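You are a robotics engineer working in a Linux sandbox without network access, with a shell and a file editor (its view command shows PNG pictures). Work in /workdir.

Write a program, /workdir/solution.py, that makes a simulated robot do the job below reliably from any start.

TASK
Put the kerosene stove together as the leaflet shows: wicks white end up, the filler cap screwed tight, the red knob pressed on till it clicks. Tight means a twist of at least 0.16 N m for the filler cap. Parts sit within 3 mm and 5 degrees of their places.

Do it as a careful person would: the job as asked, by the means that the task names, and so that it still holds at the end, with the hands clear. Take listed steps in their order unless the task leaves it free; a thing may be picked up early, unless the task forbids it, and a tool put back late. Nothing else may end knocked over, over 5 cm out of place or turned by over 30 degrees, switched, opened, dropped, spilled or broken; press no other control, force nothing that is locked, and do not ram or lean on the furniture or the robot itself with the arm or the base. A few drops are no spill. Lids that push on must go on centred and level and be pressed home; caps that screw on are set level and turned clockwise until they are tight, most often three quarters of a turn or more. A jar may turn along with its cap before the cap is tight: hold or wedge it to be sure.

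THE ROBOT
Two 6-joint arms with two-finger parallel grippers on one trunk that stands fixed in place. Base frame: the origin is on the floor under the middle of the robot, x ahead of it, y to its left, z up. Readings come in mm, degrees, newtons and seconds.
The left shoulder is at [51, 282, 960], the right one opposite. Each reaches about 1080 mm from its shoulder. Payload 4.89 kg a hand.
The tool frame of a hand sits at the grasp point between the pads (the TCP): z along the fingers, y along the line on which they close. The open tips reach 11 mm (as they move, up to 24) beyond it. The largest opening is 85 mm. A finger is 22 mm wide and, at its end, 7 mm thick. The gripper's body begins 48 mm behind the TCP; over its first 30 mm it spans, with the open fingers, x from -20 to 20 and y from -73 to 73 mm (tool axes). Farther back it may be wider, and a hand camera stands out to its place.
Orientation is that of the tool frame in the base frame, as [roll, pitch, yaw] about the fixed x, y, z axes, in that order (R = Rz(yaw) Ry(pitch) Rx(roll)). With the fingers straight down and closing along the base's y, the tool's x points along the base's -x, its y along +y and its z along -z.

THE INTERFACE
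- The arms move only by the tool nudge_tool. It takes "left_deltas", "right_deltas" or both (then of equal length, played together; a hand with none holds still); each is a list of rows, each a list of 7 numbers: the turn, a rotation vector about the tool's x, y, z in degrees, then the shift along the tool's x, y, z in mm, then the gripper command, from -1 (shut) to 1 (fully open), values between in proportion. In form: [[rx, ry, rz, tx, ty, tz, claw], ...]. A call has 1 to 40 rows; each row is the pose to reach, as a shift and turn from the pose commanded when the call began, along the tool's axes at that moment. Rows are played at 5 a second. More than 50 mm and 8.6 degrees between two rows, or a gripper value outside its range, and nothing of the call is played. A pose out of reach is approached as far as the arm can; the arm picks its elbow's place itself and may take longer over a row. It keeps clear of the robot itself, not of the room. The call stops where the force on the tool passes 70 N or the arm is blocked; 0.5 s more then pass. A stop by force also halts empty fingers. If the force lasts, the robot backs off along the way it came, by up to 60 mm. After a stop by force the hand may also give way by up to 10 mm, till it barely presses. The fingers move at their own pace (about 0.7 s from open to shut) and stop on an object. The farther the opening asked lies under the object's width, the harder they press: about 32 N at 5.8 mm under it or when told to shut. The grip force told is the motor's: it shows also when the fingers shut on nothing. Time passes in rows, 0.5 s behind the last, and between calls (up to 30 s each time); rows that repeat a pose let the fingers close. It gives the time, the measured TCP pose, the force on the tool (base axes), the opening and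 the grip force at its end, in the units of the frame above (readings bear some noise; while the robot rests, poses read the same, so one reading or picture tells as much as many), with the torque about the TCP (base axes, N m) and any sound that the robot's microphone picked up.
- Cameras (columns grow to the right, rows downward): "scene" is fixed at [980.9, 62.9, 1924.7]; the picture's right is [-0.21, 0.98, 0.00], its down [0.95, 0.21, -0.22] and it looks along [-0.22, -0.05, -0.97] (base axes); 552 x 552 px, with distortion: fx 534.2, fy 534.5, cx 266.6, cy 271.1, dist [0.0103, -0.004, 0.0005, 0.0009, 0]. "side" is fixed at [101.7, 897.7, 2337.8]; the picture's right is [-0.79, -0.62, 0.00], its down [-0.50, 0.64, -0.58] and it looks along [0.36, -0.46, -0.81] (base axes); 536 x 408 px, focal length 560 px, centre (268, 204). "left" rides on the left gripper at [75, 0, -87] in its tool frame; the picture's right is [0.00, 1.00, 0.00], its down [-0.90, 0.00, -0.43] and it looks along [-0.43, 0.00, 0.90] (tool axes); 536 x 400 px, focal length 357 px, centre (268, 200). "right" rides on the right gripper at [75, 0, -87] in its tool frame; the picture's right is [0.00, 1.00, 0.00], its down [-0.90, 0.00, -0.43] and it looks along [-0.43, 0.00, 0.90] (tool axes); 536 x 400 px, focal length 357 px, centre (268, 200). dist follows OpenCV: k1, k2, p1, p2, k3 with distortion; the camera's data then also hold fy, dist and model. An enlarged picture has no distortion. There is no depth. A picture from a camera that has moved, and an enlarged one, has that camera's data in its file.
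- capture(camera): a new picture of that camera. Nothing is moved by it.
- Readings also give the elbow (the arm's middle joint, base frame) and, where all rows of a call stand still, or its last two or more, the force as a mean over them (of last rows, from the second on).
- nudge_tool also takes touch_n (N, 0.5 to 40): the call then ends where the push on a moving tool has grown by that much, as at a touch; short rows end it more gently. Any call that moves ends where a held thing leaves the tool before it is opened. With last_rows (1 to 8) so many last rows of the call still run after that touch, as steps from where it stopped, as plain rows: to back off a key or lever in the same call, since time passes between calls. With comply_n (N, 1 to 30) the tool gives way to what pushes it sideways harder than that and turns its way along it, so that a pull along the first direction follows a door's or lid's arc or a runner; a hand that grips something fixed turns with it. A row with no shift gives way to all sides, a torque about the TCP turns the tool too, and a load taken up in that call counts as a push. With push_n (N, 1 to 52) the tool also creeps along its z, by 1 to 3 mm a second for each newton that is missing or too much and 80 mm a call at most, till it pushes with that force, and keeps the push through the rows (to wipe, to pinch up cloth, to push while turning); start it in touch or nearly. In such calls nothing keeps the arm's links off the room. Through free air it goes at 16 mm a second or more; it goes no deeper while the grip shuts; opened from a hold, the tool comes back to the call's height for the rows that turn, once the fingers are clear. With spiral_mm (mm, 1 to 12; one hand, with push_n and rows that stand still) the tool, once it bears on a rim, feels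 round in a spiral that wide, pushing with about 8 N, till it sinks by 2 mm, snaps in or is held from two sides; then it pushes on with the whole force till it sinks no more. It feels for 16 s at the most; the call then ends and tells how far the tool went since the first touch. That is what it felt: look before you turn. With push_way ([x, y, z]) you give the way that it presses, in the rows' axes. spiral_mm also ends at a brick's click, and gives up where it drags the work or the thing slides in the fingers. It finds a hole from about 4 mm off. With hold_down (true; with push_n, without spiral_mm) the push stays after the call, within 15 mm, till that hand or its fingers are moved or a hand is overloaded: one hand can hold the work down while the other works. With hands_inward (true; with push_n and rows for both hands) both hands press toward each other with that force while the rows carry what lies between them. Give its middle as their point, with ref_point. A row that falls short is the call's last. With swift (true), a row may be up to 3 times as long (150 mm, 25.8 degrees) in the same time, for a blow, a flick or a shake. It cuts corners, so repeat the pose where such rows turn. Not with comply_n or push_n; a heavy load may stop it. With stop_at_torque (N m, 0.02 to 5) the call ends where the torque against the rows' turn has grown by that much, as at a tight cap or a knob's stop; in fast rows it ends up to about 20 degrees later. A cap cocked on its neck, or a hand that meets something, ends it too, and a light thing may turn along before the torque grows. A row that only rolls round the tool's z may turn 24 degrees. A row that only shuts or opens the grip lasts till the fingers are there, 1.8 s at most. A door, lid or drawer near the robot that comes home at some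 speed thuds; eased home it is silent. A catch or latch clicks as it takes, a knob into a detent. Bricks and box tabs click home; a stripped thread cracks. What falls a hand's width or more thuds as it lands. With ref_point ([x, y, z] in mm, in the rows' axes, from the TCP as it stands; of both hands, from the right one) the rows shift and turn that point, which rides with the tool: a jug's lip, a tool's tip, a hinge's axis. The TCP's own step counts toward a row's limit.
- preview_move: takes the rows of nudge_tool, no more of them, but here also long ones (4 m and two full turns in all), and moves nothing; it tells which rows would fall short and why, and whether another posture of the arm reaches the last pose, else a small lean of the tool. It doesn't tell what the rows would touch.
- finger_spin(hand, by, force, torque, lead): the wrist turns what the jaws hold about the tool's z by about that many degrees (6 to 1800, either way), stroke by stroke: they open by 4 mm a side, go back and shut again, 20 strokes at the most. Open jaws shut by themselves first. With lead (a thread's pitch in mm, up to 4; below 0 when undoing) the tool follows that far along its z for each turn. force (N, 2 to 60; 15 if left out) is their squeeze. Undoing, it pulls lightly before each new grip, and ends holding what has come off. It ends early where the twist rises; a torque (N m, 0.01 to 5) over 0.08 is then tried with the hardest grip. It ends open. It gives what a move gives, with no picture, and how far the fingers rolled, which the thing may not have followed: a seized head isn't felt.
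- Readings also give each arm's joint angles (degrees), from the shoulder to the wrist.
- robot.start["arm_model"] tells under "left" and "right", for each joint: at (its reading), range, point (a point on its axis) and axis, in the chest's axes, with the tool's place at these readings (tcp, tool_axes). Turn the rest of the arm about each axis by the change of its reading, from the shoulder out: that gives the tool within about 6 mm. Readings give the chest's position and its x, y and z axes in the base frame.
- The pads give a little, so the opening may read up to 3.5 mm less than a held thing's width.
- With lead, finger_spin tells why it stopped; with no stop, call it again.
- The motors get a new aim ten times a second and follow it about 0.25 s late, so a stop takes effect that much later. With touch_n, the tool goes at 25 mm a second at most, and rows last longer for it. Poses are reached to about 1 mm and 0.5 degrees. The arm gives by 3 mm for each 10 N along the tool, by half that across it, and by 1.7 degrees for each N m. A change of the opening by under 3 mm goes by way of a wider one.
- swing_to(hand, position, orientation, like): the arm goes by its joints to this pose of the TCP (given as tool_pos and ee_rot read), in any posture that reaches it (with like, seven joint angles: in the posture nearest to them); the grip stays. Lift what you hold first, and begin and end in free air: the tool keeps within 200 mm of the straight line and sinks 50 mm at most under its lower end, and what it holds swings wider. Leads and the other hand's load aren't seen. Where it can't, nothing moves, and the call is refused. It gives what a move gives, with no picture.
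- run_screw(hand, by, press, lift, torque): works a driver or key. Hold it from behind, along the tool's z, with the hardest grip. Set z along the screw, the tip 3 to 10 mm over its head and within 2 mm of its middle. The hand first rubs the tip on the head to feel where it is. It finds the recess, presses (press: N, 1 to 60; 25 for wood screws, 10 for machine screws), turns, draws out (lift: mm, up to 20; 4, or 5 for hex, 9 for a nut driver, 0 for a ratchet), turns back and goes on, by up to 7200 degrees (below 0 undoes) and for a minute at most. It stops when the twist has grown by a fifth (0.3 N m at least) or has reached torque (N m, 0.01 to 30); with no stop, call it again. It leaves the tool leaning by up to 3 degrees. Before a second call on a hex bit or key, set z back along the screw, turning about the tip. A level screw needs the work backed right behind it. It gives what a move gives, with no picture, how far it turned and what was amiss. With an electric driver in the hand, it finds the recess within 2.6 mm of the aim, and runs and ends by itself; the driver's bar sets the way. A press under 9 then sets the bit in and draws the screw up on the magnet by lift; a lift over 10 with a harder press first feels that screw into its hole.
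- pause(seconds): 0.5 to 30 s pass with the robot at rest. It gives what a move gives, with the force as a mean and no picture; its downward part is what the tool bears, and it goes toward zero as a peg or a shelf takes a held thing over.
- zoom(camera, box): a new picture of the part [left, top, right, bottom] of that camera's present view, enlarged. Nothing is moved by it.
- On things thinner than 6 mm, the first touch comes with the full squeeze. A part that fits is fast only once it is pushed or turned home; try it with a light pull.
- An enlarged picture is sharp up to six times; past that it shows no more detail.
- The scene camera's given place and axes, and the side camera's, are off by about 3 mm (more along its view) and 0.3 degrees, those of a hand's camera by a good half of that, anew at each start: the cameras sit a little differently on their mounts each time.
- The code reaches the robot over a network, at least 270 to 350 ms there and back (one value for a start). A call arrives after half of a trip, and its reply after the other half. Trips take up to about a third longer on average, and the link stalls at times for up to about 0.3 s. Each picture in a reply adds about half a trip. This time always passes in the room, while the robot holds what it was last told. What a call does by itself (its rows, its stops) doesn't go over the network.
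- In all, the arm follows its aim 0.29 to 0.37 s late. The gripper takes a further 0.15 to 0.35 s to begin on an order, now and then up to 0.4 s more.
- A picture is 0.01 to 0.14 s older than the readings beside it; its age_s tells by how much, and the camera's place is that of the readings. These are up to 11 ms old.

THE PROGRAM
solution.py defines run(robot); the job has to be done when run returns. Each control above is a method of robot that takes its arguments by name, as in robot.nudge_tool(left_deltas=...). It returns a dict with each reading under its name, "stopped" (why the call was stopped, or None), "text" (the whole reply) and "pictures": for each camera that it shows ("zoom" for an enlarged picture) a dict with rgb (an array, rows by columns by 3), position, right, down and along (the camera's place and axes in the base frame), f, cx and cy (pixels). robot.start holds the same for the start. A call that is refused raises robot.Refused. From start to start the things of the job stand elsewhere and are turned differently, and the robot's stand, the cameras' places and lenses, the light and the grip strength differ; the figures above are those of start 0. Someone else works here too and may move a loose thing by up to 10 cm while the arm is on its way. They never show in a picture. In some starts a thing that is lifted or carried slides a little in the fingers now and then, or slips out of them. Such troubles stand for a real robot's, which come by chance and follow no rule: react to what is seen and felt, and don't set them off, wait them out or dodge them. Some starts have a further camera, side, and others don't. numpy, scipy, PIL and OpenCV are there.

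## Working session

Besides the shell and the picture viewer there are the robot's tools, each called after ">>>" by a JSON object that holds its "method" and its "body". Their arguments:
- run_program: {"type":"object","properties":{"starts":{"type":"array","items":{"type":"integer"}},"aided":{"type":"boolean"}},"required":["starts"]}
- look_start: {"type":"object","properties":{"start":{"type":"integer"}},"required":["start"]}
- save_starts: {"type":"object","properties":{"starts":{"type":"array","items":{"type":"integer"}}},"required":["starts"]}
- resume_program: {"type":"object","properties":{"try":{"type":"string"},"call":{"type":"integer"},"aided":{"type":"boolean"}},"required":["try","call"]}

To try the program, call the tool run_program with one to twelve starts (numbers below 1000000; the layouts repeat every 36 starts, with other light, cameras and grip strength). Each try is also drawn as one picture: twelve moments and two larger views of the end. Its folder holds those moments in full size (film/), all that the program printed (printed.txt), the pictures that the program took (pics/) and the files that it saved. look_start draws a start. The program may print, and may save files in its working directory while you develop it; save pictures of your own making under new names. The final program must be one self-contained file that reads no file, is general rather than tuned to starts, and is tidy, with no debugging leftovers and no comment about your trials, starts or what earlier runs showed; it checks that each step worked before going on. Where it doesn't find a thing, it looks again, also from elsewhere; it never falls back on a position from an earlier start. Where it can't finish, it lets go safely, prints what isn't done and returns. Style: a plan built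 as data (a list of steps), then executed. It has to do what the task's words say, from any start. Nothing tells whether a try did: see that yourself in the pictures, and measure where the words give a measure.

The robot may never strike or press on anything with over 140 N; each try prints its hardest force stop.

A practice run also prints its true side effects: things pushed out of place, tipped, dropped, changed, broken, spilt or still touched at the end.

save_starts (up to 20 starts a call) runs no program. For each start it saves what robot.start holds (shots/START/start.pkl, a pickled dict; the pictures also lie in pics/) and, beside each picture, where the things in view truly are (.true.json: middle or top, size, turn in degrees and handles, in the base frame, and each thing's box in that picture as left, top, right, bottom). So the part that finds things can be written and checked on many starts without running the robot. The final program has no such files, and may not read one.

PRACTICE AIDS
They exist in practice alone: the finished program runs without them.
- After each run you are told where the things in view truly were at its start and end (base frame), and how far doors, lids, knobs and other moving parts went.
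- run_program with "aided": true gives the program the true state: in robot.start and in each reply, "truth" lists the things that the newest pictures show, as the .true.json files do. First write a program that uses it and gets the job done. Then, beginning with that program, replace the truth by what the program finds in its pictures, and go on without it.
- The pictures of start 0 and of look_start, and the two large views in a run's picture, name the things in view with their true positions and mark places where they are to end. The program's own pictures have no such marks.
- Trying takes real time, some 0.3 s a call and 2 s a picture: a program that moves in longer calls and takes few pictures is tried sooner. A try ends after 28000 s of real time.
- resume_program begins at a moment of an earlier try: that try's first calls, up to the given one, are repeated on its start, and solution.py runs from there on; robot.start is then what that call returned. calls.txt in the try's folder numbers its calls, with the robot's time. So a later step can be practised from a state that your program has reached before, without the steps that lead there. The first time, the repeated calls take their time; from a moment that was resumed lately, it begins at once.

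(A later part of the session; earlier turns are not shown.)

View /tmp/v.png

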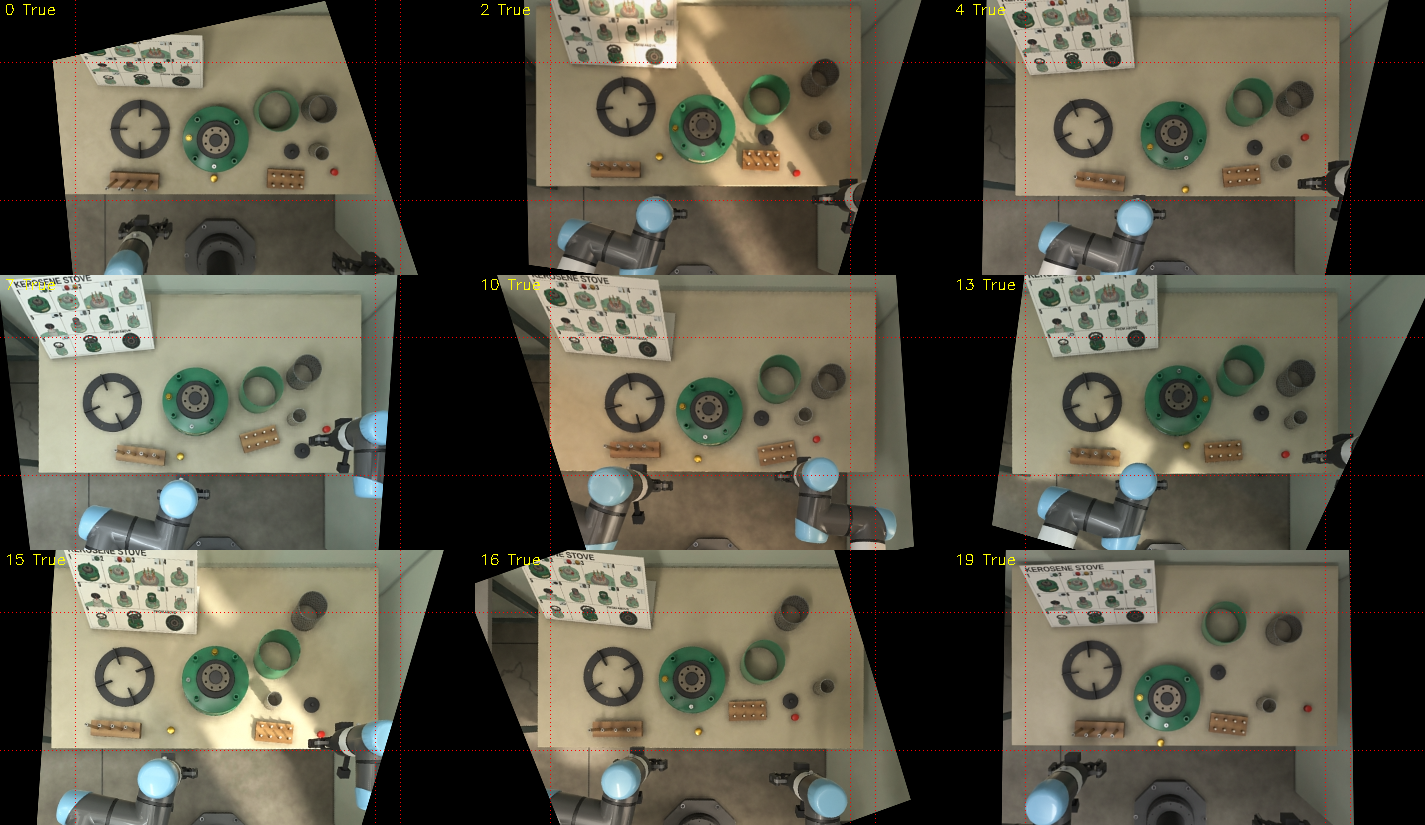

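```bash
cd /workdir && ls && cat build.sh && wc -l src/*.py dev/*.py && cat src/p1_parts.py
```

```text
build.sh
dev
mont.py
pics
runs
shots
show_truth.py
solution.py
src
start0
#!/bin/bash
cd /workdir; cat src/p1_parts.py src/p2_sight.py src/p3_arm.py src/p4_job.py > solution.py
[ "$1" = final ] || cat dev/hook.py $2 >> solution.py
python -c "import ast;ast.parse(open('solution.py').read())" && wc -l solution.py
   346 src/p1_parts.py
   251 src/p2_sight.py
   259 src/p3_arm.py
   589 src/p4_job.py
    12 dev/a.py
    17 dev/c1.py
    17 dev/c2.py
    14 dev/crop.py
    37 dev/drops.py
    57 dev/dry.py
     8 dev/e1.py
    42 dev/e2.py
    31 dev/e3.py
    26 dev/e4.py
    29 dev/e5.py
    22 dev/e6.py
    37 dev/e7.py
    18 dev/e8.py
    78 dev/hook.py
    44 dev/lib.py
     8 dev/lm.py
    34 dev/lv.py
    18 dev/m1.py
    20 dev/m2.py
    20 dev/m3.py
    22 dev/m4.py
    38 dev/m5.py
    63 dev/meas.py
    36 dev/s1.py
    10 dev/s2.py
     9 dev/s3.py
    18 dev/stats.py
    18 dev/t1.py
     9 dev/tr.py
    32 dev/x0.py
    48 dev/x1.py
    12 dev/x2.py
  2349 total
"""Puts the kerosene stove together in the order of its leaflet.

The fixed camera shows roughly where the parts are. The hand cameras, calibrated on the stove
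itself, measure each part before it is gripped, in the hand, and again on its seat.
Lengths are in mm, angles in degrees, forces in N.
"""
from dataclasses import dataclass, field
from functools import lru_cache
from typing import Callable

import cv2
import numpy as np
from scipy.ndimage import map_coordinates
from scipy.optimize import least_squares
from scipy.spatial.distance import cdist
from scipy.spatial.transform import Rotation

UP = np.array([0.0, 0.0, 1.0])
TABLE = 740.0       # height of the table top


class Trouble(Exception):
    """A step did not go as planned; it may be tried again."""


# ------------------------------------------------------------------------------------ geometry

def rotation(vector):
    return Rotation.from_rotvec(vector, degrees=True).as_matrix()


def rotation_vector(matrix):
    return Rotation.from_matrix(matrix).as_rotvec(degrees=True)


def polar(radius, angle, z=0.0):
    angle = np.radians(angle)
    return np.stack(np.broadcast_arrays(radius * np.cos(angle), radius * np.sin(angle), z), -1)


def bearing(vector):
    return float(np.degrees(np.arctan2(vector[1], vector[0])))


def wrap(angle):
    return (angle + 180.0) % 360.0 - 180.0


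def flat(vector):
    """Length of a vector as seen from above."""
    return np.hypot(vector[..., 0], vector[..., 1])


def unit(vector):
    return vector / np.maximum(np.linalg.norm(vector, axis=-1, keepdims=True), 1e-9)


@dataclass(frozen=True)
class Pose:
    p: np.ndarray
    R: np.ndarray = field(default_factory=lambda: np.eye(3))

    def __call__(self, points):
        return self.p + np.asarray(points, float) @ self.R.T

    def __matmul__(self, other):
        return Pose(self(other.p), self.R @ other.R)

    def inverse(self):
        return Pose(-self.p @ self.R, self.R.T)

    def shifted(self, by):
        return Pose(self.p + by, self.R)

    def towards(self, other, share):
        swing = rotation(share * rotation_vector(self.R.T @ other.R))
        return Pose(self.p + share * (other.p - self.p), self.R @ swing)

    @property
    def yaw(self):
        return bearing(self.R[:, 0])

    @property
    def lean(self):
        return float(np.degrees(np.arccos(np.clip(self.R[2, 2], -1, 1))))


def standing(place, yaw=0.0):
    return Pose(np.array(place, float), rotation(yaw * UP))


# ------------------------------------------------------------------------------ the parts' shapes
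# Each part has its own frame: the origin in the middle of its foot, z along its axis.

ORIGIN = np.zeros(3)
SPINDLE = polar(101.0, 0.0)
NECK = polar(101.0, -90.0)
SOCKETS = polar(102.0, 45.0 + 90.0 * np.arange(4))
WICK_HOLES = polar(39.0, 22.5 + 45.0 * np.arange(8))
WICK_STORE = [np.array([x, y, 5.0]) for y in (-19, 19) for x in (-54, -18, 18, 54)]
POST_STORE = [np.array([x, 0.0, 5.0]) for x in (-69, -23, 23, 69)]


@dataclass(frozen=True)
class Solid:
    """An upright prism: all that lies between two radii from the line a-b."""
    outer: float
    bottom: float
    top: float
    inner: float = 0.0
    a: np.ndarray = field(default_factory=ORIGIN.copy)
    b: np.ndarray = None

    def ends(self):
        return np.array([self.a, self.a if self.b is None else self.b])

    def points(self):
        rims = [polar(self.outer, np.arange(0, 360, 15.0), z) for z in (self.bottom, self.top)]
        return np.vstack([rim + end for rim in rims for end in self.ends()])

    def beside(self, points, pose, hollow=True):
        """How far points lie to the side of it, as seen from above."""
        a, b = pose(self.ends() + [[0, 0, self.bottom], [0, 0, self.top]])[:, :2]
        share = np.clip((points[..., :2] - a) @ (b - a) / max((b - a) @ (b - a), 1e-6), 0, 1)
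        radius = flat(points[..., :2] - a - share[..., None] * (b - a))
        if hollow and self.inner and pose.lean < 10:
            return np.maximum(radius - self.outer, self.inner - radius)
        return radius - self.outer

    def summit(self, pose):
        return pose(self.points())[:, 2].max()

    def covers(self, eye, points, margin):
        """Which points it hides from the eye, if it is wider by the margin (all in its frame)."""
        rays = points - eye + 1e-6
        levels = np.array([[self.bottom + 1.0], [self.top - 1.0]])
        enter, leave = np.sort(np.clip((levels - eye[2]) / rays[:, 2], 0, 1), 0)[..., None]
        a, b = self.ends()
        centres = np.linspace(a, b, int(flat(b - a) / self.outer) + 1)[:, None]
        first, span = (eye + enter * rays - centres)[..., :2], ((leave - enter) * rays)[:, :2]
        share = np.clip(-(first * span).sum(-1) / np.maximum((span * span).sum(-1), 1e-9), 0, 1)
        nearest, farthest = flat(first + share[..., None] * span), np.maximum(flat(first), flat(first + span))
        crosses = (nearest < self.outer + margin) & (farthest > self.inner - margin)
        return crosses.any(0) & (leave > enter)[:, 0]


def arc(eye, radius, z, side, span, centre=ORIGIN):
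    """Part of a level circle, on the side near to the eye (1) or far from it (-1)."""
    count = int(np.clip(np.radians(span) * radius / 1.2, 8, 36))
    return centre + polar(radius, bearing(side * (eye - centre)) + np.linspace(-span, span, count), z)


def circle(radius, z, centre=ORIGIN):
    return centre + polar(radius, np.linspace(0, 360, int(np.clip(3 * radius, 14, 64)), False), z)


def line(a, b, count=12):
    return np.linspace(a, b, count)


def flanks(eye, radius, bottom, top, centre=ORIGIN, count=12):
    """The two straight edges that an upright cylinder shows to the eye."""
    spread = np.degrees(np.arccos(min(radius / max(flat(eye - centre), 1e-6), 1.0)))
    feet = centre + polar(radius, bearing(eye - centre) + np.array([-spread, spread]))
    return [line(foot + bottom * UP, foot + top * UP, count) for foot in feet]


def tank_outline(eye):
    curves = [circle(4.29, 100.3, hole) for hole in WICK_HOLES]
    for socket in SOCKETS:
        curves += [circle(6.16, 105.0, socket), arc(eye, 10.0, 104.6, -1, 80, socket),
                   arc(eye, 10.2, 75.7, 1, 60, socket), *flanks(eye, 10.2, 79, 101, socket, 6)]
    return curves + [circle(49.25, 100.3), arc(eye, 71.5, 83.0, -1, 80), arc(eye, 71.5, 75.0, 1, 70),
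                     arc(eye, 124.4, 73.7, -1, 80), arc(eye, 124.1, 0.0, 1, 60),
                     arc(eye, 24.1, 106.2, -1, 80), arc(eye, 11.9, 75.5, 1, 80, NECK),
                     arc(eye, 7.7, 75.0, 1, 70, SPINDLE)]


def knob_outline(eye):
    return [arc(eye, 13.0, 17.3, -1, 80), arc(eye, 12.5, 17.3, 1, 60), arc(eye, 13.1, 0.0, 1, 65),
            *flanks(eye, 13.3, 3, 12, count=6)]


def cap_outline(eye):
    return [arc(eye, 14.0, 14.5, -1, 80), arc(eye, 13.3, 14.0, 1, 60), arc(eye, 14.1, 0.0, 1, 65),
            *flanks(eye, 14.1, 3, 11, count=6)]


def wick_outline(eye):
    return [arc(eye, 3.15, 42.1, -1, 65), arc(eye, 3.9, 30.4, 1, 60), arc(eye, 3.4, 0.0, 1, 55),
            *flanks(eye, 3.9, 3, 28), *flanks(eye, 3.8, 32, 38, count=5)]


def post_outline(eye):
    point = [line(low[0], high[0], 4) for low, high in zip(flanks(eye, 3.6, 140, 141), flanks(eye, 1.2, 145, 146))]
    return [arc(eye, 5.8, 135.3, 1, 70), arc(eye, 5.2, 0.0, 1, 55), *point,
            *flanks(eye, 5.95, 3, 132, count=24)]


def spreader_outline(eye):
    return [arc(eye, 30.7, 11.8, -1, 85), arc(eye, 30.7, 7.8, 1, 80), arc(eye, 6.8, 11.8, 1, 65),
            arc(eye, 6.9, 26.1, -1, 65), *flanks(eye, 6.8, 14, 24, count=5)]


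def tube_outline(radius, height):
    def outline(eye):
        return [arc(eye, radius + 0.4, height - 0.8, -1, 85), arc(eye, radius - 2.7, height + 0.2, 1, 80),
                arc(eye, radius - 0.3, 0.0, 1, 60), *flanks(eye, radius, 6, height - 8)]
    return outline


def ring_outline(eye):
    curves = [arc(eye, 118.0, 5.0, -1, 85), arc(eye, 118.0, 0.0, 1, 85), arc(eye, 84.2, 5.0, 1, 85),
              arc(eye, 84.2, 0.0, -1, 85)]
    for hole, angle in zip(SOCKETS, range(0, 360, 90)):
        along, across = polar(1.0, angle), polar(2.75, angle + 90)
        across = across * np.sign(across @ eye)
        curves += [arc(eye, 4.5, 5.0, 1, 80, hole),
                   line(60 * along - across + 21.1 * UP, 78 * along - across + 21.1 * UP, 6),
                   line(60 * along + across + 6.0 * UP, 78 * along + across + 6.0 * UP, 6)]
    return curves


def block_outline(length, width, height):
    def outline(eye):
        corners = np.array([[1, 1], [-1, 1], [-1, -1], [1, -1], [1, 1]]) * [length / 2, width / 2]
        curves = []
        for a, b in zip(corners, corners[1:]):
            z = 0.0 if (eye[:2] - a) @ (a + b) > 0 else height
            curves.append(line([*(0.9 * a + 0.1 * b), z], [*(0.1 * a + 0.9 * b), z], 16))
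        return curves
    return outline


# Tints are weights on the logarithms of red, green and blue; a part stands out from the table by 1.
GREEN, RED, BRASS = np.array([-4, 4, 0]), np.array([1.6, -1.6, 0]), np.array([0, 1.8, -1.8])
WOOD, DARK, SLATE = np.array([3, 0, -3]), np.full(3, -0.7), np.array([0, -6, 6])


def probes(tint, radius, z, beside, heights, count=20):
    """Points on a circle that bear the tint, each with points beside it that show the table."""
    return [(tint, polar(radius, angle, z), [polar(beside, angle, height) for height in heights])
            for angle in np.linspace(0, 360, count, False) + 9]


def tube_probes(tint, radius, height):
    return (probes(tint, radius, height / 2, radius + 5, (0, height), 28)
            + probes(tint, radius, height / 2, radius - 6, (0, height), 10))


def block_probes(length, width, height):
    edge = [(u, v) for u in np.linspace(-1, 1, 6) for v in (-1, 1)]
    edge += [(u, v) for u in (-1, 1) for v in (-0.6, 0, 0.6)]
    return [(WOOD, np.array([u * (length / 2 - 4), v * (width / 2 - 4), height]),
             [np.array([u * (length / 2 + 5), v * (width / 2 + 5), z]) for z in (0, height)])
            for u, v in edge]


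@dataclass(frozen=True)
class Grip:
    """How a part is held."""
    tips: float             # height of the finger tips over its foot
    width: float            # opening while it is held
    approach: float         # opening on the way to it
    release: float          # opening that lets it go
    tilts: tuple            # leans of the tool that may be used
    floor: float = -np.inf  # height over its foot that the corners of the tips must clear
    ahead: float = 0.0      # how far the middle of the pads lies beyond its axis
    aside: float = 0.0      # how far from its axis the pinch lies, along the line of closing


@dataclass(frozen=True, eq=False)
class Kind:
    name: str
    solids: list
    outline: Callable
    probes: list = ()
    symmetry: float = 0.0   # turn after which it looks the same; 0 for round things
    grip: Grip = None

    @property
    def radius(self):
        return max(solid.outer + flat(solid.ends()).max() for solid in self.solids)

    @property
    def height(self):
        return max(solid.top for solid in self.solids)

    def points(self):
        return np.vstack([solid.points() for solid in self.solids])


ANY_TILT = (0, 8, 15, 22, 29, 36, 43, 50)
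STEEP_TILTS = (22, 29, 36, 43, 50, 55, 60)
TANK = Kind('tank',
            [Solid(124, 0, 75), Solid(71, 73, 84), Solid(49.5, 82, 100), Solid(24.5, 98, 108),
             Solid(4, 73, 94, a=SPINDLE), Solid(10, 73, 90, a=NECK),
             *(Solid(10, 73, 105, a=socket) for socket in SOCKETS)],
            tank_outline,
            probes(GREEN, 115, 75, 130, (0, 75)) + probes(GREEN, 80, 75, 64, (85,))
            + [(BRASS, NECK + polar(4, a, 89), [NECK + polar(19, a, 76)]) for a in range(0, 360, 45)],
            360, Grip(99, 48.1, 62, 62, ANY_TILT[:4], floor=97.5, ahead=6))
KNOB = Kind('red knob', [Solid(13.4, 0, 18)], knob_outline, probes(RED, 8, 15, 19, (0, 18), 12),
            0, Grip(5, 26.9, 45, 42, ANY_TILT[:5], floor=0.5))
CAP = Kind('filler cap', [Solid(14.4, 0, 15)], cap_outline, probes(BRASS, 9, 13, 20, (0, 16), 12),
           0, Grip(4, 28.6, 47, 44, (0,), floor=0.5))
WICK = Kind('wick', [Solid(4, 0, 42)], wick_outline, grip=Grip(28, 8.0, 22, 17, ANY_TILT[:6]))
POST = Kind('post', [Solid(6, 0, 146)], post_outline, grip=Grip(119, 11.4, 28, 24, ANY_TILT[:6]))
INNER = Kind('inner chimney', [Solid(28, 0, 75, 25)], tube_outline(28, 75),
             tube_probes(DARK, 26.5, 75), 0, Grip(55, 55.2, 75, 70, ANY_TILT[:7]))
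SPREADER = Kind('flame spreader', [Solid(31, 0, 11), Solid(6.5, 11, 27)], spreader_outline,
                probes(DARK, 26, 11, 36, (11,), 14) + probes(SLATE, 18, 11, 38, (11,), 14),
                0, Grip(14, 13.2, 32, 28, ANY_TILT[:5], floor=11.5))
OUTER = Kind('outer chimney', [Solid(53, 0, 95, 50)], tube_outline(53, 95),
             tube_probes(DARK, 51.5, 95), 0, Grip(78, 4.1, 16, 10, ANY_TILT[:5], aside=51.5))
SHIELD = Kind('heat shield', [Solid(75.5, 0, 110, 72.5)], tube_outline(75.5, 110),
              tube_probes(GREEN, 74, 110), 0, Grip(91, 3.6, 16, 11, ANY_TILT[:5], aside=74))
RING = Kind('pan support',
            [Solid(118, 0, 4.7, 84),
             *(Solid(2.5, 4.7, 21.5, a=polar(54, a), b=polar(116, a)) for a in range(0, 360, 90))],
            ring_outline,
            probes(DARK, 113, 5, 123, (0,)) + probes(SLATE, 92, 5, 76, (0,))
            + [(DARK, polar(r, a, 14), [polar(r, a + 14, 0), polar(r, a - 14, 0)])
               for a in range(0, 360, 90) for r in (60, 68, 76)],
            90, Grip(7, 65.7, 85, 80, ANY_TILT[:4], floor=5.5, aside=83))
WICK_BLOCK = Kind('wick block', [Solid(40, 0, 17, a=polar(-46, 0), b=polar(46, 0))],
                  block_outline(145, 75, 17), block_probes(145, 75, 17), 180)
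POST_BLOCK = Kind('post block', [Solid(32, 0, 30, a=polar(-74, 0), b=polar(74, 0))],
                  block_outline(190, 60, 30), block_probes(190, 60, 30), 180)


@dataclass(eq=False)
class Thing:
    kind: Kind
    pose: Pose = None       # None while it is not known where it is
    on: 'Thing' = None      # what it stands in or is fitted to, if not the table
    seat: 'Seat' = None     # the seat that it was picked for

    def room(self, points):
        """How far points lie from its footprint."""
        return self.kind.solids[0].beside(points, self.pose, hollow=False)

    def covers(self, eye, points, margin):
        inward = self.pose.inverse()
        eye, points = inward(eye), inward(points)
        return np.any([solid.covers(eye, points, margin) for solid in self.kind.solids], 0)
```

```bash
cd /workdir && cat src/p2_sight.py
```

```text
# ------------------------------------------------------------------------------------- pictures

class View:
    """One picture and the camera that took it."""

    def __init__(self, picture, arm=None):
        self.rgb, self.arm = picture['rgb'], arm
        u, _, vt = np.linalg.svd(np.array([picture['right'], picture['down'], picture['along']]).T)
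        self.told = Pose(np.array(picture['position'], float), u @ vt)
        self.focal = np.array([picture['f'], picture.get('fy', picture['f'])])
        self.centre = np.array([picture['cx'], picture['cy']]) - 0.5
        self.distortion = picture.get('dist')
        self.size = np.array(self.rgb.shape[1::-1])
        self.hidden = np.zeros(self.rgb.shape[:2], np.uint8)
        self.tones = cv2.GaussianBlur(np.sqrt(self.rgb.astype(np.float32) + 4) * 16, (0, 0), 0.7)
        self.fields = {}

    @property
    def camera(self):
        return self.told.shifted(-self.arm.bias) @ self.arm.mount_error if self.arm else self.told

    def project(self, points, camera=None):
        camera = camera or self.camera
        local = (points - camera.p) @ camera.R
        xy = local[..., :2] / np.maximum(local[..., 2:], 1.0)
        if self.distortion is not None:
            k1, k2, p1, p2, k3 = self.distortion
            x, y = np.moveaxis(np.clip(xy, -1.5, 1.5), -1, 0)
            r2 = x * x + y * y
            gain = 1 + r2 * (k1 + r2 * (k2 + r2 * k3))
            xy = np.stack([x * gain + 2 * p1 * x * y + p2 * (r2 + 2 * x * x),
                           y * gain + p1 * (r2 + 2 * y * y) + 2 * p2 * x * y], -1)
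        return self.centre + self.focal * xy

    def scale(self, point):
        """Pixels to the mm at that point."""
        return self.focal[0] / np.linalg.norm(point - self.told.p)

    def at(self, image, pixels):
        spot = np.clip(np.round(pixels).astype(int), 0, self.size - 1)
        return image[spot[..., 1], spot[..., 0]]

    def shows(self, pixels):
        return np.all((pixels > 3) & (pixels < self.size - 4), -1) & (self.at(self.hidden, pixels) == 0)

    def hide(self, bodies):
        """Marks what these convex bodies cover."""
        for corners in bodies:
            if self.camera.inverse()(corners)[:, 2].min() > 20:
                hull = cv2.convexHull(self.project(corners).astype(np.int32))
                cv2.fillConvexPoly(self.hidden, hull, 1)
                cv2.polylines(self.hidden, [hull], True, 1, 5)

    def edge_field(self, blur):
        """For each pixel a complex number: twice the angle of its edge, near 1 in size if clear."""
        blur = max(round(2 * blur) / 2, 0.5)
        if blur not in self.fields:
            tones = cv2.GaussianBlur(self.tones, (0, 0), blur)
            gx, gy = (cv2.Sobel(tones, cv2.CV_32F, *order, scale=0.125) for order in ((1, 0), (0, 1)))
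            edges = ((gx + 1j * gy) ** 2).sum(-1) / ((gx ** 2 + gy ** 2).sum(-1) + 16 / (1 + blur ** 2))
            edges[[0, -1]] = edges[:, [0, -1]] = 0
            self.fields[blur] = edges
        return np.where(self.hidden, 0, self.fields[blur])

    def nearest_edges(self, pixels, normals, reach):
        """Offsets along the normals to the clearest edges within reach, and which were found."""
        steps = np.arange(-reach - 1, reach + 1.01, 0.25)
        rays = pixels[:, None] + steps[:, None] * normals[:, None]
        tones = np.stack([map_coordinates(self.tones[..., channel], [rays[..., 1], rays[..., 0]],
                                          order=1, mode='nearest') for channel in range(3)], -1)
        slope, steps = np.linalg.norm(tones[:, 4:] - tones[:, :-4], axis=-1), steps[2:-2]
        peak = (slope[:, 1:-1] >= slope[:, :-2]) & (slope[:, 1:-1] > slope[:, 2:])
        merit = peak * slope[:, 1:-1] * np.exp(-(steps[1:-1] / reach) ** 2)
        best, rows = merit.argmax(1) + 1, np.arange(len(pixels))
        before, top, after = (slope[rows, best + k] for k in (-1, 0, 1))
        offsets = steps[best] + 0.125 * (before - after) / np.minimum(before - 2 * top + after, -1e-6)
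        return offsets, (merit.max(1) > 0) & (top > 2.5)


def moved(pose, motion, pivot):
    """The pose after a shift (first three) and a turn about the pivot (last three)."""
    turn = rotation(motion[3:])
    return Pose(pivot + turn @ (pose.p - pivot) + motion[:3], turn @ pose.R)


def lattice(**ranges):
    """All motions on a grid, from (reach, step) for any of x, y, z, rx, ry, rz."""
    axes = [np.arange(-reach, reach + step / 2, step)
            for reach, step in (ranges.get(name, (0, 1)) for name in ('x', 'y', 'z', 'rx', 'ry', 'rz'))]
    return np.stack(np.meshgrid(*axes, indexing='ij'), -1).reshape(-1, 6)


class Match:
    """Lays the outline of a part over pictures of it, in which other things may cover it."""

    def __init__(self, kind, views, others=()):
        self.kind, self.views, self.others = kind, views, others

    def traces(self, pose):
        """For each view: the outline's visible points, their pixels and their normals there."""
        for view in self.views:
            eye = view.camera.p
            curves = self.kind.outline(pose.inverse()(eye))
            points = np.vstack(curves)
            ahead = points + 0.1 * unit(np.vstack([np.gradient(curve, axis=0) for curve in curves]))
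            pixels = view.project(pose(points))
            normals = unit(view.project(pose(ahead)) - pixels)[:, ::-1] * [1, -1]
            seen = view.shows(pixels) & ~Thing(self.kind, pose).covers(eye, pose(points), -1.0)
            for other in self.others:
                seen &= ~other.covers(eye, pose(points), 0.8)
            if seen.sum() > 5:
                yield view, points[seen], pixels[seen], normals[seen]

    def scores(self, pose, motions, pivot, tolerance):
        """For each motion, how well the moved outline lies on edges (up to 1)."""
        turns, total, count = rotation(motions[:, 3:]).transpose(0, 2, 1), np.zeros(len(motions)), 0
        for view, points, _, normals in self.traces(pose):
            edges = view.edge_field(tolerance * view.scale(pose.p))
            for some in (slice(k, k + 500) for k in range(0, len(motions), 500)):
                places = (pose(points) - pivot) @ turns[some] + (pivot + motions[some, None, :3])
                total[some] += (view.at(edges, view.project(places)) @ (normals @ [1, -1j]) ** 2).real
            count += len(points)
        return total / max(count, 20)

    def search(self, poses, motions, pivot, tolerance):
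        """The best that the motions make of any of the poses."""
        scores = np.array([self.scores(pose, motions, pivot, tolerance) for pose in poses])
        start, motion = np.unravel_index(scores.argmax(), scores.shape)
        return moved(poses[start], motions[motion], pivot)

    def extent(self, pose):
        """How many points of the outline are in sight."""
        return sum(len(points) for _, points, _, _ in self.traces(pose))

    def sightings(self, pose, reach):
        """The edges found within so many mm of the outline."""
        found = []
        for view, points, pixels, normals in self.traces(pose):
            offsets, good = view.nearest_edges(pixels, normals, max(1.5, reach * view.scale(pose.p)))
            found.append((view, points[good], (pixels + offsets[:, None] * normals)[good], normals[good]))
        return found

    @staticmethod
    def misses(pose, sightings):
        return np.concatenate([np.zeros(0)] + [((view.project(pose(points)) - pixels) * normals).sum(1)
                                               for view, points, pixels, normals in sightings])

    def refine(self, pose, freedom, pivot, reaches=(2.0, 1.0, 0.6)):
        """Fits the pose; freedom tells how far it may be off in each of the six motions."""
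        basis = np.diag(np.array(freedom, float))
        basis = basis[basis.any(1)]
        amounts = np.zeros(len(basis))
        for reach in reaches:
            sightings = self.sightings(moved(pose, amounts @ basis, pivot), reach)
            amounts = least_squares(
                lambda x: np.append(self.misses(moved(pose, x @ basis, pivot), sightings), 0.7 * x),
                amounts, loss='cauchy', f_scale=max(reach, 0.5), max_nfev=15).x
        return moved(pose, amounts @ basis, pivot)

    def support(self, pose):
        """The share of the visible outline that lies on an edge of the right direction."""
        hits = []
        for view, _, pixels, normals in self.traces(pose):
            slack = max(0.8, 0.35 * view.scale(pose.p))
            offsets, good = view.nearest_edges(pixels, normals, 2 * slack)
            edges = view.at(view.edge_field(0.8), pixels + offsets[:, None] * normals)
            aligned = (edges * (normals @ [1, -1j]) ** 2).real > 0.6 * np.abs(edges)
            hits += list(good & aligned & (np.abs(offsets) < slack))
        return sum(hits) / max(len(hits), 20)


class Survey:
    """The table as a picture shows it from above, for finding things by their tints."""
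    STEP, BORDER = 2.0, 70

    def __init__(self, view):
        self.view, self.layers = view, {}
        self.logs = np.log(view.rgb.astype(np.float32) + 6)
        self.xs, self.ys = np.arange(420, 1330, self.STEP), np.arange(-860, 800, self.STEP)
        self.grid = np.stack(np.meshgrid(self.xs, self.ys, TABLE, indexing='ij'), -1)[:, :, 0]
        top = self.rectified(0)
        middle = (np.abs(self.grid[..., 0] - 870) < 200) & (np.abs(self.grid[..., 1]) < 480)
        self.colour = np.nanmedian(top[middle], 0)
        self.edge = max(self.near_edge(top[:, np.abs(self.ys - y) < 200]) for y in (-200, 200))

    def rectified(self, z):
        pixels = self.view.project(self.grid + z * UP).astype(np.float32)
        return cv2.remap(self.logs, pixels[..., 0], pixels[..., 1], cv2.INTER_LINEAR,
                         borderValue=(np.nan,) * 3)

    def near_edge(self, strip):
        """Where the dark floor gives way to the table."""
        rise = np.nan_to_num(strip[4:, :, 1] - strip[:-4, :, 1])
        return self.xs[2:-2][np.median(rise, 1)[self.xs[2:-2] < 800].argmax()]

    def layer(self, tint, z):
        """How strong the tint is at that height, and how much the colour there is the table's."""
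        if (tuple(tint), z) not in self.layers:
            logs = np.nan_to_num(self.rectified(z) - self.colour)
            cast = np.hypot(0.6 * (logs[..., 0] - logs[..., 1]), logs[..., 1] - logs[..., 2])
            bare = np.clip(1.7 - cast / 0.1, 0.4, 1) if tint is not GREEN else np.ones_like(cast)
            self.layers[tuple(tint), z] = logs @ tint.astype(np.float32), bare
        return self.layers[tuple(tint), z]

    def tint_scores(self, kind, yaw, cells):
        """How well the probes of a kind stand out from the table, for each of the cells."""
        def shifted(image, offset):
            steps = np.round(turn @ offset / self.STEP).astype(int)
            return image[tuple(slice(c.start + k, c.stop + k, c.step) for c, k in zip(cells, steps))]

        total, turn = 0, rotation(yaw * UP)
        for tint, point, beside in kind.probes:
            own, best = shifted(self.layer(tint, point[2])[0], point), -0.5
            for spot in beside:
                other, bare = (shifted(image, spot) for image in self.layer(tint, spot[2]))
                best = np.maximum(best, np.minimum(own - other, 1) * bare)
            total = total + best
        return total / len(kind.probes)

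    def candidates(self, kind, others, count):
        """The best places for such a thing on the table, clear of the others, with their scores."""
        whole = [slice(self.BORDER, len(axis) - self.BORDER, 2) for axis in (self.xs, self.ys)]
        places = self.grid[tuple(whole)]
        yaws = np.linspace(0, kind.symmetry, 18 if kind.symmetry == 180 else 1, False)
        score = np.max([self.tint_scores(kind, yaw, whole) for yaw in yaws], 0)
        score[places[..., 0] < self.edge] = -1
        for other in others:
            score[other.room(places) < 0.7 * kind.solids[0].outer] = -1
        for _ in range(count):
            cell = np.unravel_index(score.argmax(), score.shape)
            score[flat(places - places[cell]) < 40] = -1
            near = [slice(c.start + 2 * k - 2, c.start + 2 * k + 3) for c, k in zip(whole, cell)]
            yaws = np.arange(0, kind.symmetry or 1, 3.0)
            fine = np.array([self.tint_scores(kind, yaw, near) for yaw in yaws])
            weights = np.exp((fine - fine.max()) / 0.02)
            place = np.average(self.grid[tuple(near)].reshape(-1, 3), 0, weights.sum(0).ravel())
            yield float(fine.max()), standing(place, yaws[weights.sum((1, 2)).argmax()])

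    def find(self, kind, others):
        """The best place and its score. Tubes have little colour, so their outlines count too."""
        if kind not in (INNER, OUTER, SHIELD):
            return next(self.candidates(kind, others, 1))
        match, found = Match(kind, [self.view]), []
        for score, pose in self.candidates(kind, others, 30 if kind is INNER else 8):
            pose = match.search([pose], lattice(x=(32, 2), y=(32, 2)), pose.p, 1.5)
            if all(other.room(pose.p) > 0.7 * kind.radius for other in others):
                found.append((min(score + 0.3, match.scores(pose, lattice(), pose.p, 1.5)[0]), pose))
        score, pose = max(found, key=lambda entry: entry[0], default=(0.0, None))
        return score, pose and match.refine(pose, (3, 3, 0, 0, 0, 0), pose.p, (3, 2))
```

```bash
cd /workdir && cat src/p3_arm.py
```

```text
# ------------------------------------------------------------------------------------- the arms

CAMERA_MOUNT = Pose(np.array([75.0, 0.0, -87.0]),
                    np.array([[0, 1, 0], [-0.9025, 0, -0.4306], [-0.4306, 0, 0.9025]]).T)
PICTURE = np.array([536.0, 400.0])
FOCAL = 357.4


def tool_axes(heading, tilt=0.0):
    """Fingers down but leaning towards the heading, the camera on the side they lean away from."""
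    return rotation(heading * UP) @ rotation([0, -tilt, 0]) @ np.diag([-1.0, 1.0, -1.0])


def heading_of(tool):
    return wrap(bearing(tool.R[:, 1]) - 90)


def between(start, goal, share):
    """A tool pose on the way from one to another; the wrist never takes the way round the back."""
    turn = heading_of(goal) - heading_of(start)
    straight = start.towards(Pose(goal.p, rotation(-turn * UP) @ goal.R), share)
    return Pose(straight.p, rotation(share * turn * UP) @ straight.R)


def tip_reach(gap):
    """How far the finger tips stand out beyond the tool's grasp point."""
    return float(np.interp(gap, [30, 56, 85], [24, 20, 11]))


def hand_bodies(gap):
    """The hand as convex bodies in its own frame: two pads, two links, the palm, then the rest."""
    half, tip = gap / 2, tip_reach(gap)
    pad = [(half, tip), (half + 7, tip), (half + 7, tip - 6), (half + 14, tip - 13),
           (half + 14, tip - 39), (half, tip - 39)]
    link = [(half + 3, tip - 39), (half + 14, tip - 36), (half + 30, tip - 46),
            (max(63, half + 31), -68), (35, -80), (8, -60)]

    def box(y, low, high):
        return [(-y, low), (y, low), (y, high), (-y, high)]

    sections = [(np.multiply(shape, (side, 1)), (-width, width))
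                for shape, width in ((pad, 11), (link, 19)) for side in (1, -1)]
    sections += [(box(30, -80, -48), (-20, 20)), (box(38, -300, -78), (-38, 38)),
                 (box(16, -120, -80), (66, 101)), (box(12, -126, -100), (38, 66)),
                 (box(20, -124, -82), (-54, -28))]
    return [np.array([[(x, y, z) for y, z in shape] for x in xs], float) for shape, xs in sections]


@lru_cache(maxsize=None)
def hand_points(gap):
    """Points on the hand's surface: those of the pads, and all the others."""
    clouds = []
    for near, far in hand_bodies(gap):
        rim = np.vstack([np.linspace(a, b, int(np.linalg.norm(b - a) / 9) + 1, False)
                         for a, b in zip(near, np.roll(near, 1, 0))])
        depth = far[0] - near[0]
        clouds.append(np.vstack([rim + share * depth for share in np.linspace(0, 1, 4)]))
    return np.vstack(clouds[:2]), np.vstack(clouds[2:])


class Arm:
    """One arm: where it is, where it was told to be, and what it holds."""

    def __init__(self, robot, name):
        self.robot, self.name, self.side = robot, name, 1 if name == 'left' else -1
        self.base = np.array([60.0, 420.0 * self.side, 960.0])
        self.read(robot.start)
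        self.aim, self.gap = self.pose, min(self.opening, 85.0)
        self.biases, self.bias = [], np.zeros(3)
        self.mount_error, self.calibrated = Pose(ORIGIN), False
        self.load, self.hold, self.source = None, None, None

    def read(self, reply):
        angles = reply[f'{self.name}_ee_rot']
        self.pose = Pose(np.array(reply[f'{self.name}_tool_pos'], float),
                         Rotation.from_euler('xyz', angles, degrees=True).as_matrix())
        self.force = np.array(reply[f'{self.name}_force'], float)
        self.opening = float(reply[f'{self.name}_finger_gap'])
        return reply

    def plane(self, tool):
        """The heading of the arm's plane for that tool pose, and the reach it has to spare."""
        wrist = tool.p - 242 * tool.R[:, 2] - self.base
        heading = bearing(wrist) + self.side * np.degrees(np.arcsin(min(134 / flat(wrist), 1)))
        normal = polar(1.0, heading + 90)
        joint = wrist - 100 * unit(np.cross(tool.R[:, 2], normal))
        return heading, 817 - np.linalg.norm(joint - (joint @ normal) * normal)

    def raised(self, tool, level):
        """The tool pose lifted to that level, or as near to it as the arm reaches."""
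        lifts = np.linspace(max(level - tool.p[2], 0), 0, 16)
        return tool.shifted(next((z for z in lifts if self.plane(tool.shifted(z * UP))[1] > 5), 0) * UP)

    def move(self, *poses, gap=None, step=35.0, rest=1, **guards):
        """Goes through the poses in straight lines. Tells why it stopped early, if it did."""
        self.gap = self.gap if gap is None else gap
        path = [self.aim]
        for pose in poses:
            start = path[-1]
            turn = np.linalg.norm(rotation_vector(start.R.T @ pose.R))
            count = int(np.ceil(max(np.linalg.norm(pose.p - start.p) / step, turn / 7.5)))
            path += [start.towards(pose, (k + 1) / count) for k in range(count)]
        path = path[1:] + [path[-1]] * max(rest, len(path) == 1)
        for first in range(0, len(path), 40):
            stopped = self.play(path[first:first + 40], guards)
            if stopped:
                return stopped
        return None

    def play(self, path, guards):
        steps = [self.aim.inverse() @ pose for pose in path]
        rows = [[*map(float, rotation_vector(step.R)), *map(float, step.p), self.gap / 42.5 - 1]
                for step in steps]
        self.reply = self.read(self.robot.nudge_tool(**{f'{self.name}_deltas': rows}, **guards))
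        travelled, stopped = np.linalg.norm(path[-1].p - self.aim.p), self.reply['stopped']
        if not stopped and 'push_n' not in guards and flat(self.pose.p - path[-1].p) > 8:
            stopped, self.aim = 'out of reach', self.pose
        elif stopped and list(guards) == ['touch_n']:
            way = path[-1].p - self.aim.p
            share = np.clip((self.pose.p - self.aim.p) @ way / max(way @ way, 1e-6), 0, 1)
            self.aim = self.aim.towards(path[-1], share)
        elif stopped or 'push_n' in guards:
            self.aim = self.pose
        elif travelled > 20 and np.linalg.norm(self.force) < 1.8:
            self.aim = path[-1].towards(self.pose, 0.3)
        else:
            self.aim = path[-1]
        self.check_load()
        return stopped

    def check_load(self):
        if self.load and self.opening < 0.5 * self.load.kind.grip.width:
            thing, self.load = self.load, None
            thing.pose = thing.on = None
            raise Trouble(f'the {thing.kind.name} slipped out of the fingers')

    def go(self, *poses, **options):
        """Moves where nothing is expected to be in the way."""
        stopped = self.move(*poses, **options)
        if stopped:
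            raise Trouble(f'the {self.name} hand was stopped on its way: {stopped}')

    def rise(self, by, **options):
        return self.move(self.aim.shifted(by * UP), **options)

    def correct(self, target):
        """Moves by as much as the tool is off the target, whatever its load makes it sag."""
        turn = target.R @ self.pose.R.T
        self.go(Pose(self.aim.p + target.p - self.pose.p, turn @ self.aim.R), step=8)

    def look(self, points=None):
        """A picture from the hand's camera, enlarged to these points if any are given."""
        zoom = 1.0
        if points is not None:
            local = (self.pose @ CAMERA_MOUNT).inverse()(points)
            pixels = PICTURE / 2 + FOCAL * local[:, :2] / np.maximum(local[:, 2:], 30)
            low, high = np.clip([pixels.min(0) - 10, pixels.max(0) + 10], 0, PICTURE)
            zoom = min(4.0, (PICTURE / np.maximum(high - low, 1)).min())
        if zoom < 1.2:
            picture = self.robot.capture(camera=self.name)['pictures'][self.name]
        else:
            corner = np.clip((low + high - PICTURE / zoom) / 2, 0, PICTURE - PICTURE / zoom)
            box = [int(v) for v in (*corner, *(corner + PICTURE / zoom))]
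            picture = self.robot.zoom(camera=self.name, box=box)['pictures']['zoom']
        view = View(picture, self)
        if not self.calibrated:
            self.biases.append(view.told.p - self.pose(CAMERA_MOUNT.p))
            self.bias = np.mean(self.biases, 0)
        self.pose = view.told.shifted(-self.bias) @ CAMERA_MOUNT.inverse()
        view.hide(self.bodies()[:5])
        return view

    def bodies(self):
        return [self.pose(body.reshape(-1, 3)) for body in hand_bodies(self.opening)]

    def viewpoint(self, point, distance, offset, tilt):
        """The tool pose that faces the camera to a point, leaning as much more as the reach asks."""
        for lean in range(tilt, 66, 5):
            axes = tool_axes(bearing(point - self.base) + offset, lean)
            tool = Pose(point - axes @ CAMERA_MOUNT([0, 0, distance]), axes)
            if self.plane(tool)[1] > 15:
                break
        return tool

    def parking(self):
        return Pose(np.array([400.0, 330.0 * self.side, 1040.0]), tool_axes(0))


# ------------------------------------------------------------------------------ planning a grasp

def holds(kind, tilts):
    """Tool poses, in the part's frame, that hold it."""
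    grip = kind.grip
    for tilt in tilts:
        sine, cosine = np.sin(np.radians(tilt)), np.cos(np.radians(tilt))
        ahead, height = grip.ahead, max(grip.tips, grip.floor + 1 + 11 * sine)
        if grip.aside:
            # A wall is pinched only so deep that the links behind the pads pass over its rim.
            depth = min(kind.height - height, 42 * cosine - 20 * sine - 3)
            ahead, height = (depth + 11 * sine) * sine / cosine / 2, kind.height - depth
        axes = tool_axes(0, tilt)
        for aside in {grip.aside, -grip.aside}:
            yield tilt, Pose(np.array([ahead, aside, height]) - tip_reach(grip.width) * axes[:, 2], axes)


class Clutter:
    """What the hand has to keep clear of."""

    def __init__(self, things):
        self.solids = [(thing, solid, solid.summit(thing.pose))
                       for thing in things for solid in thing.kind.solids]

    def crowding(self, tool, gap, target):
        """A cost for all that the hand comes near to; only the pads may be at the target."""
        pads, others = (tool(points) for points in hand_points(gap))
        whole = np.vstack([pads, others])
        rooms = [3 * (others[:, 2].min() - TABLE)]
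        for thing, solid, top in self.solids:
            points = others if thing is target else whole
            points = points[points[:, 2] < top + 4]
            if len(points):
                aside, above = solid.beside(points, thing.pose), 3 * (points[:, 2] - top)
                rooms.append(np.maximum(aside, above).min())
        rooms = np.array(rooms)
        return (1.5 * np.maximum(10 - rooms, 0) + 60 * (rooms < 1)).sum()

    def headroom(self, points, margin):
        """How far these points have to rise to pass over everything within the margin."""
        needs = [TABLE + 12 - points[:, 2].min()]
        for thing, solid, top in self.solids:
            low = points[points[:, 2] < top + 150]
            over = low[solid.beside(low, thing.pose, hollow=False) < margin]
            if len(over):
                needs.append(top + 14 - over[:, 2].min())
        return max(needs)


def best_tool(arm, frames, hold, gap, clutter, target, lift):
    """Of these equal poses of a part, the one that the arm holds best: (cost, tool pose)."""
    options = []
    for frame in frames:
        tool = frame @ hold
        heading, spare = arm.plane(tool)
        spare = min(spare, arm.plane(tool.shifted(lift * UP))[1])
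        off = abs(wrap(heading_of(tool) - heading))
        if spare > 3 and off < 115:
            options.append((0.08 * off + 0.3 * max(off - 60, 0) + 0.4 * max(25 - spare, 0), tool))
    best = (np.inf, None)
    for cost, tool in sorted(options, key=lambda option: option[0]):
        if cost < best[0]:
            best = min(best, (cost + clutter.crowding(tool, gap, target), tool), key=lambda o: o[0])
    return best


def turned(kind, pose):
    """The poses of a part that differ only by a turn that does not matter to a grip or a seat."""
    return [pose @ standing(ORIGIN, yaw) for yaw in range(0, 360, 90 if kind is RING else 10)]
```

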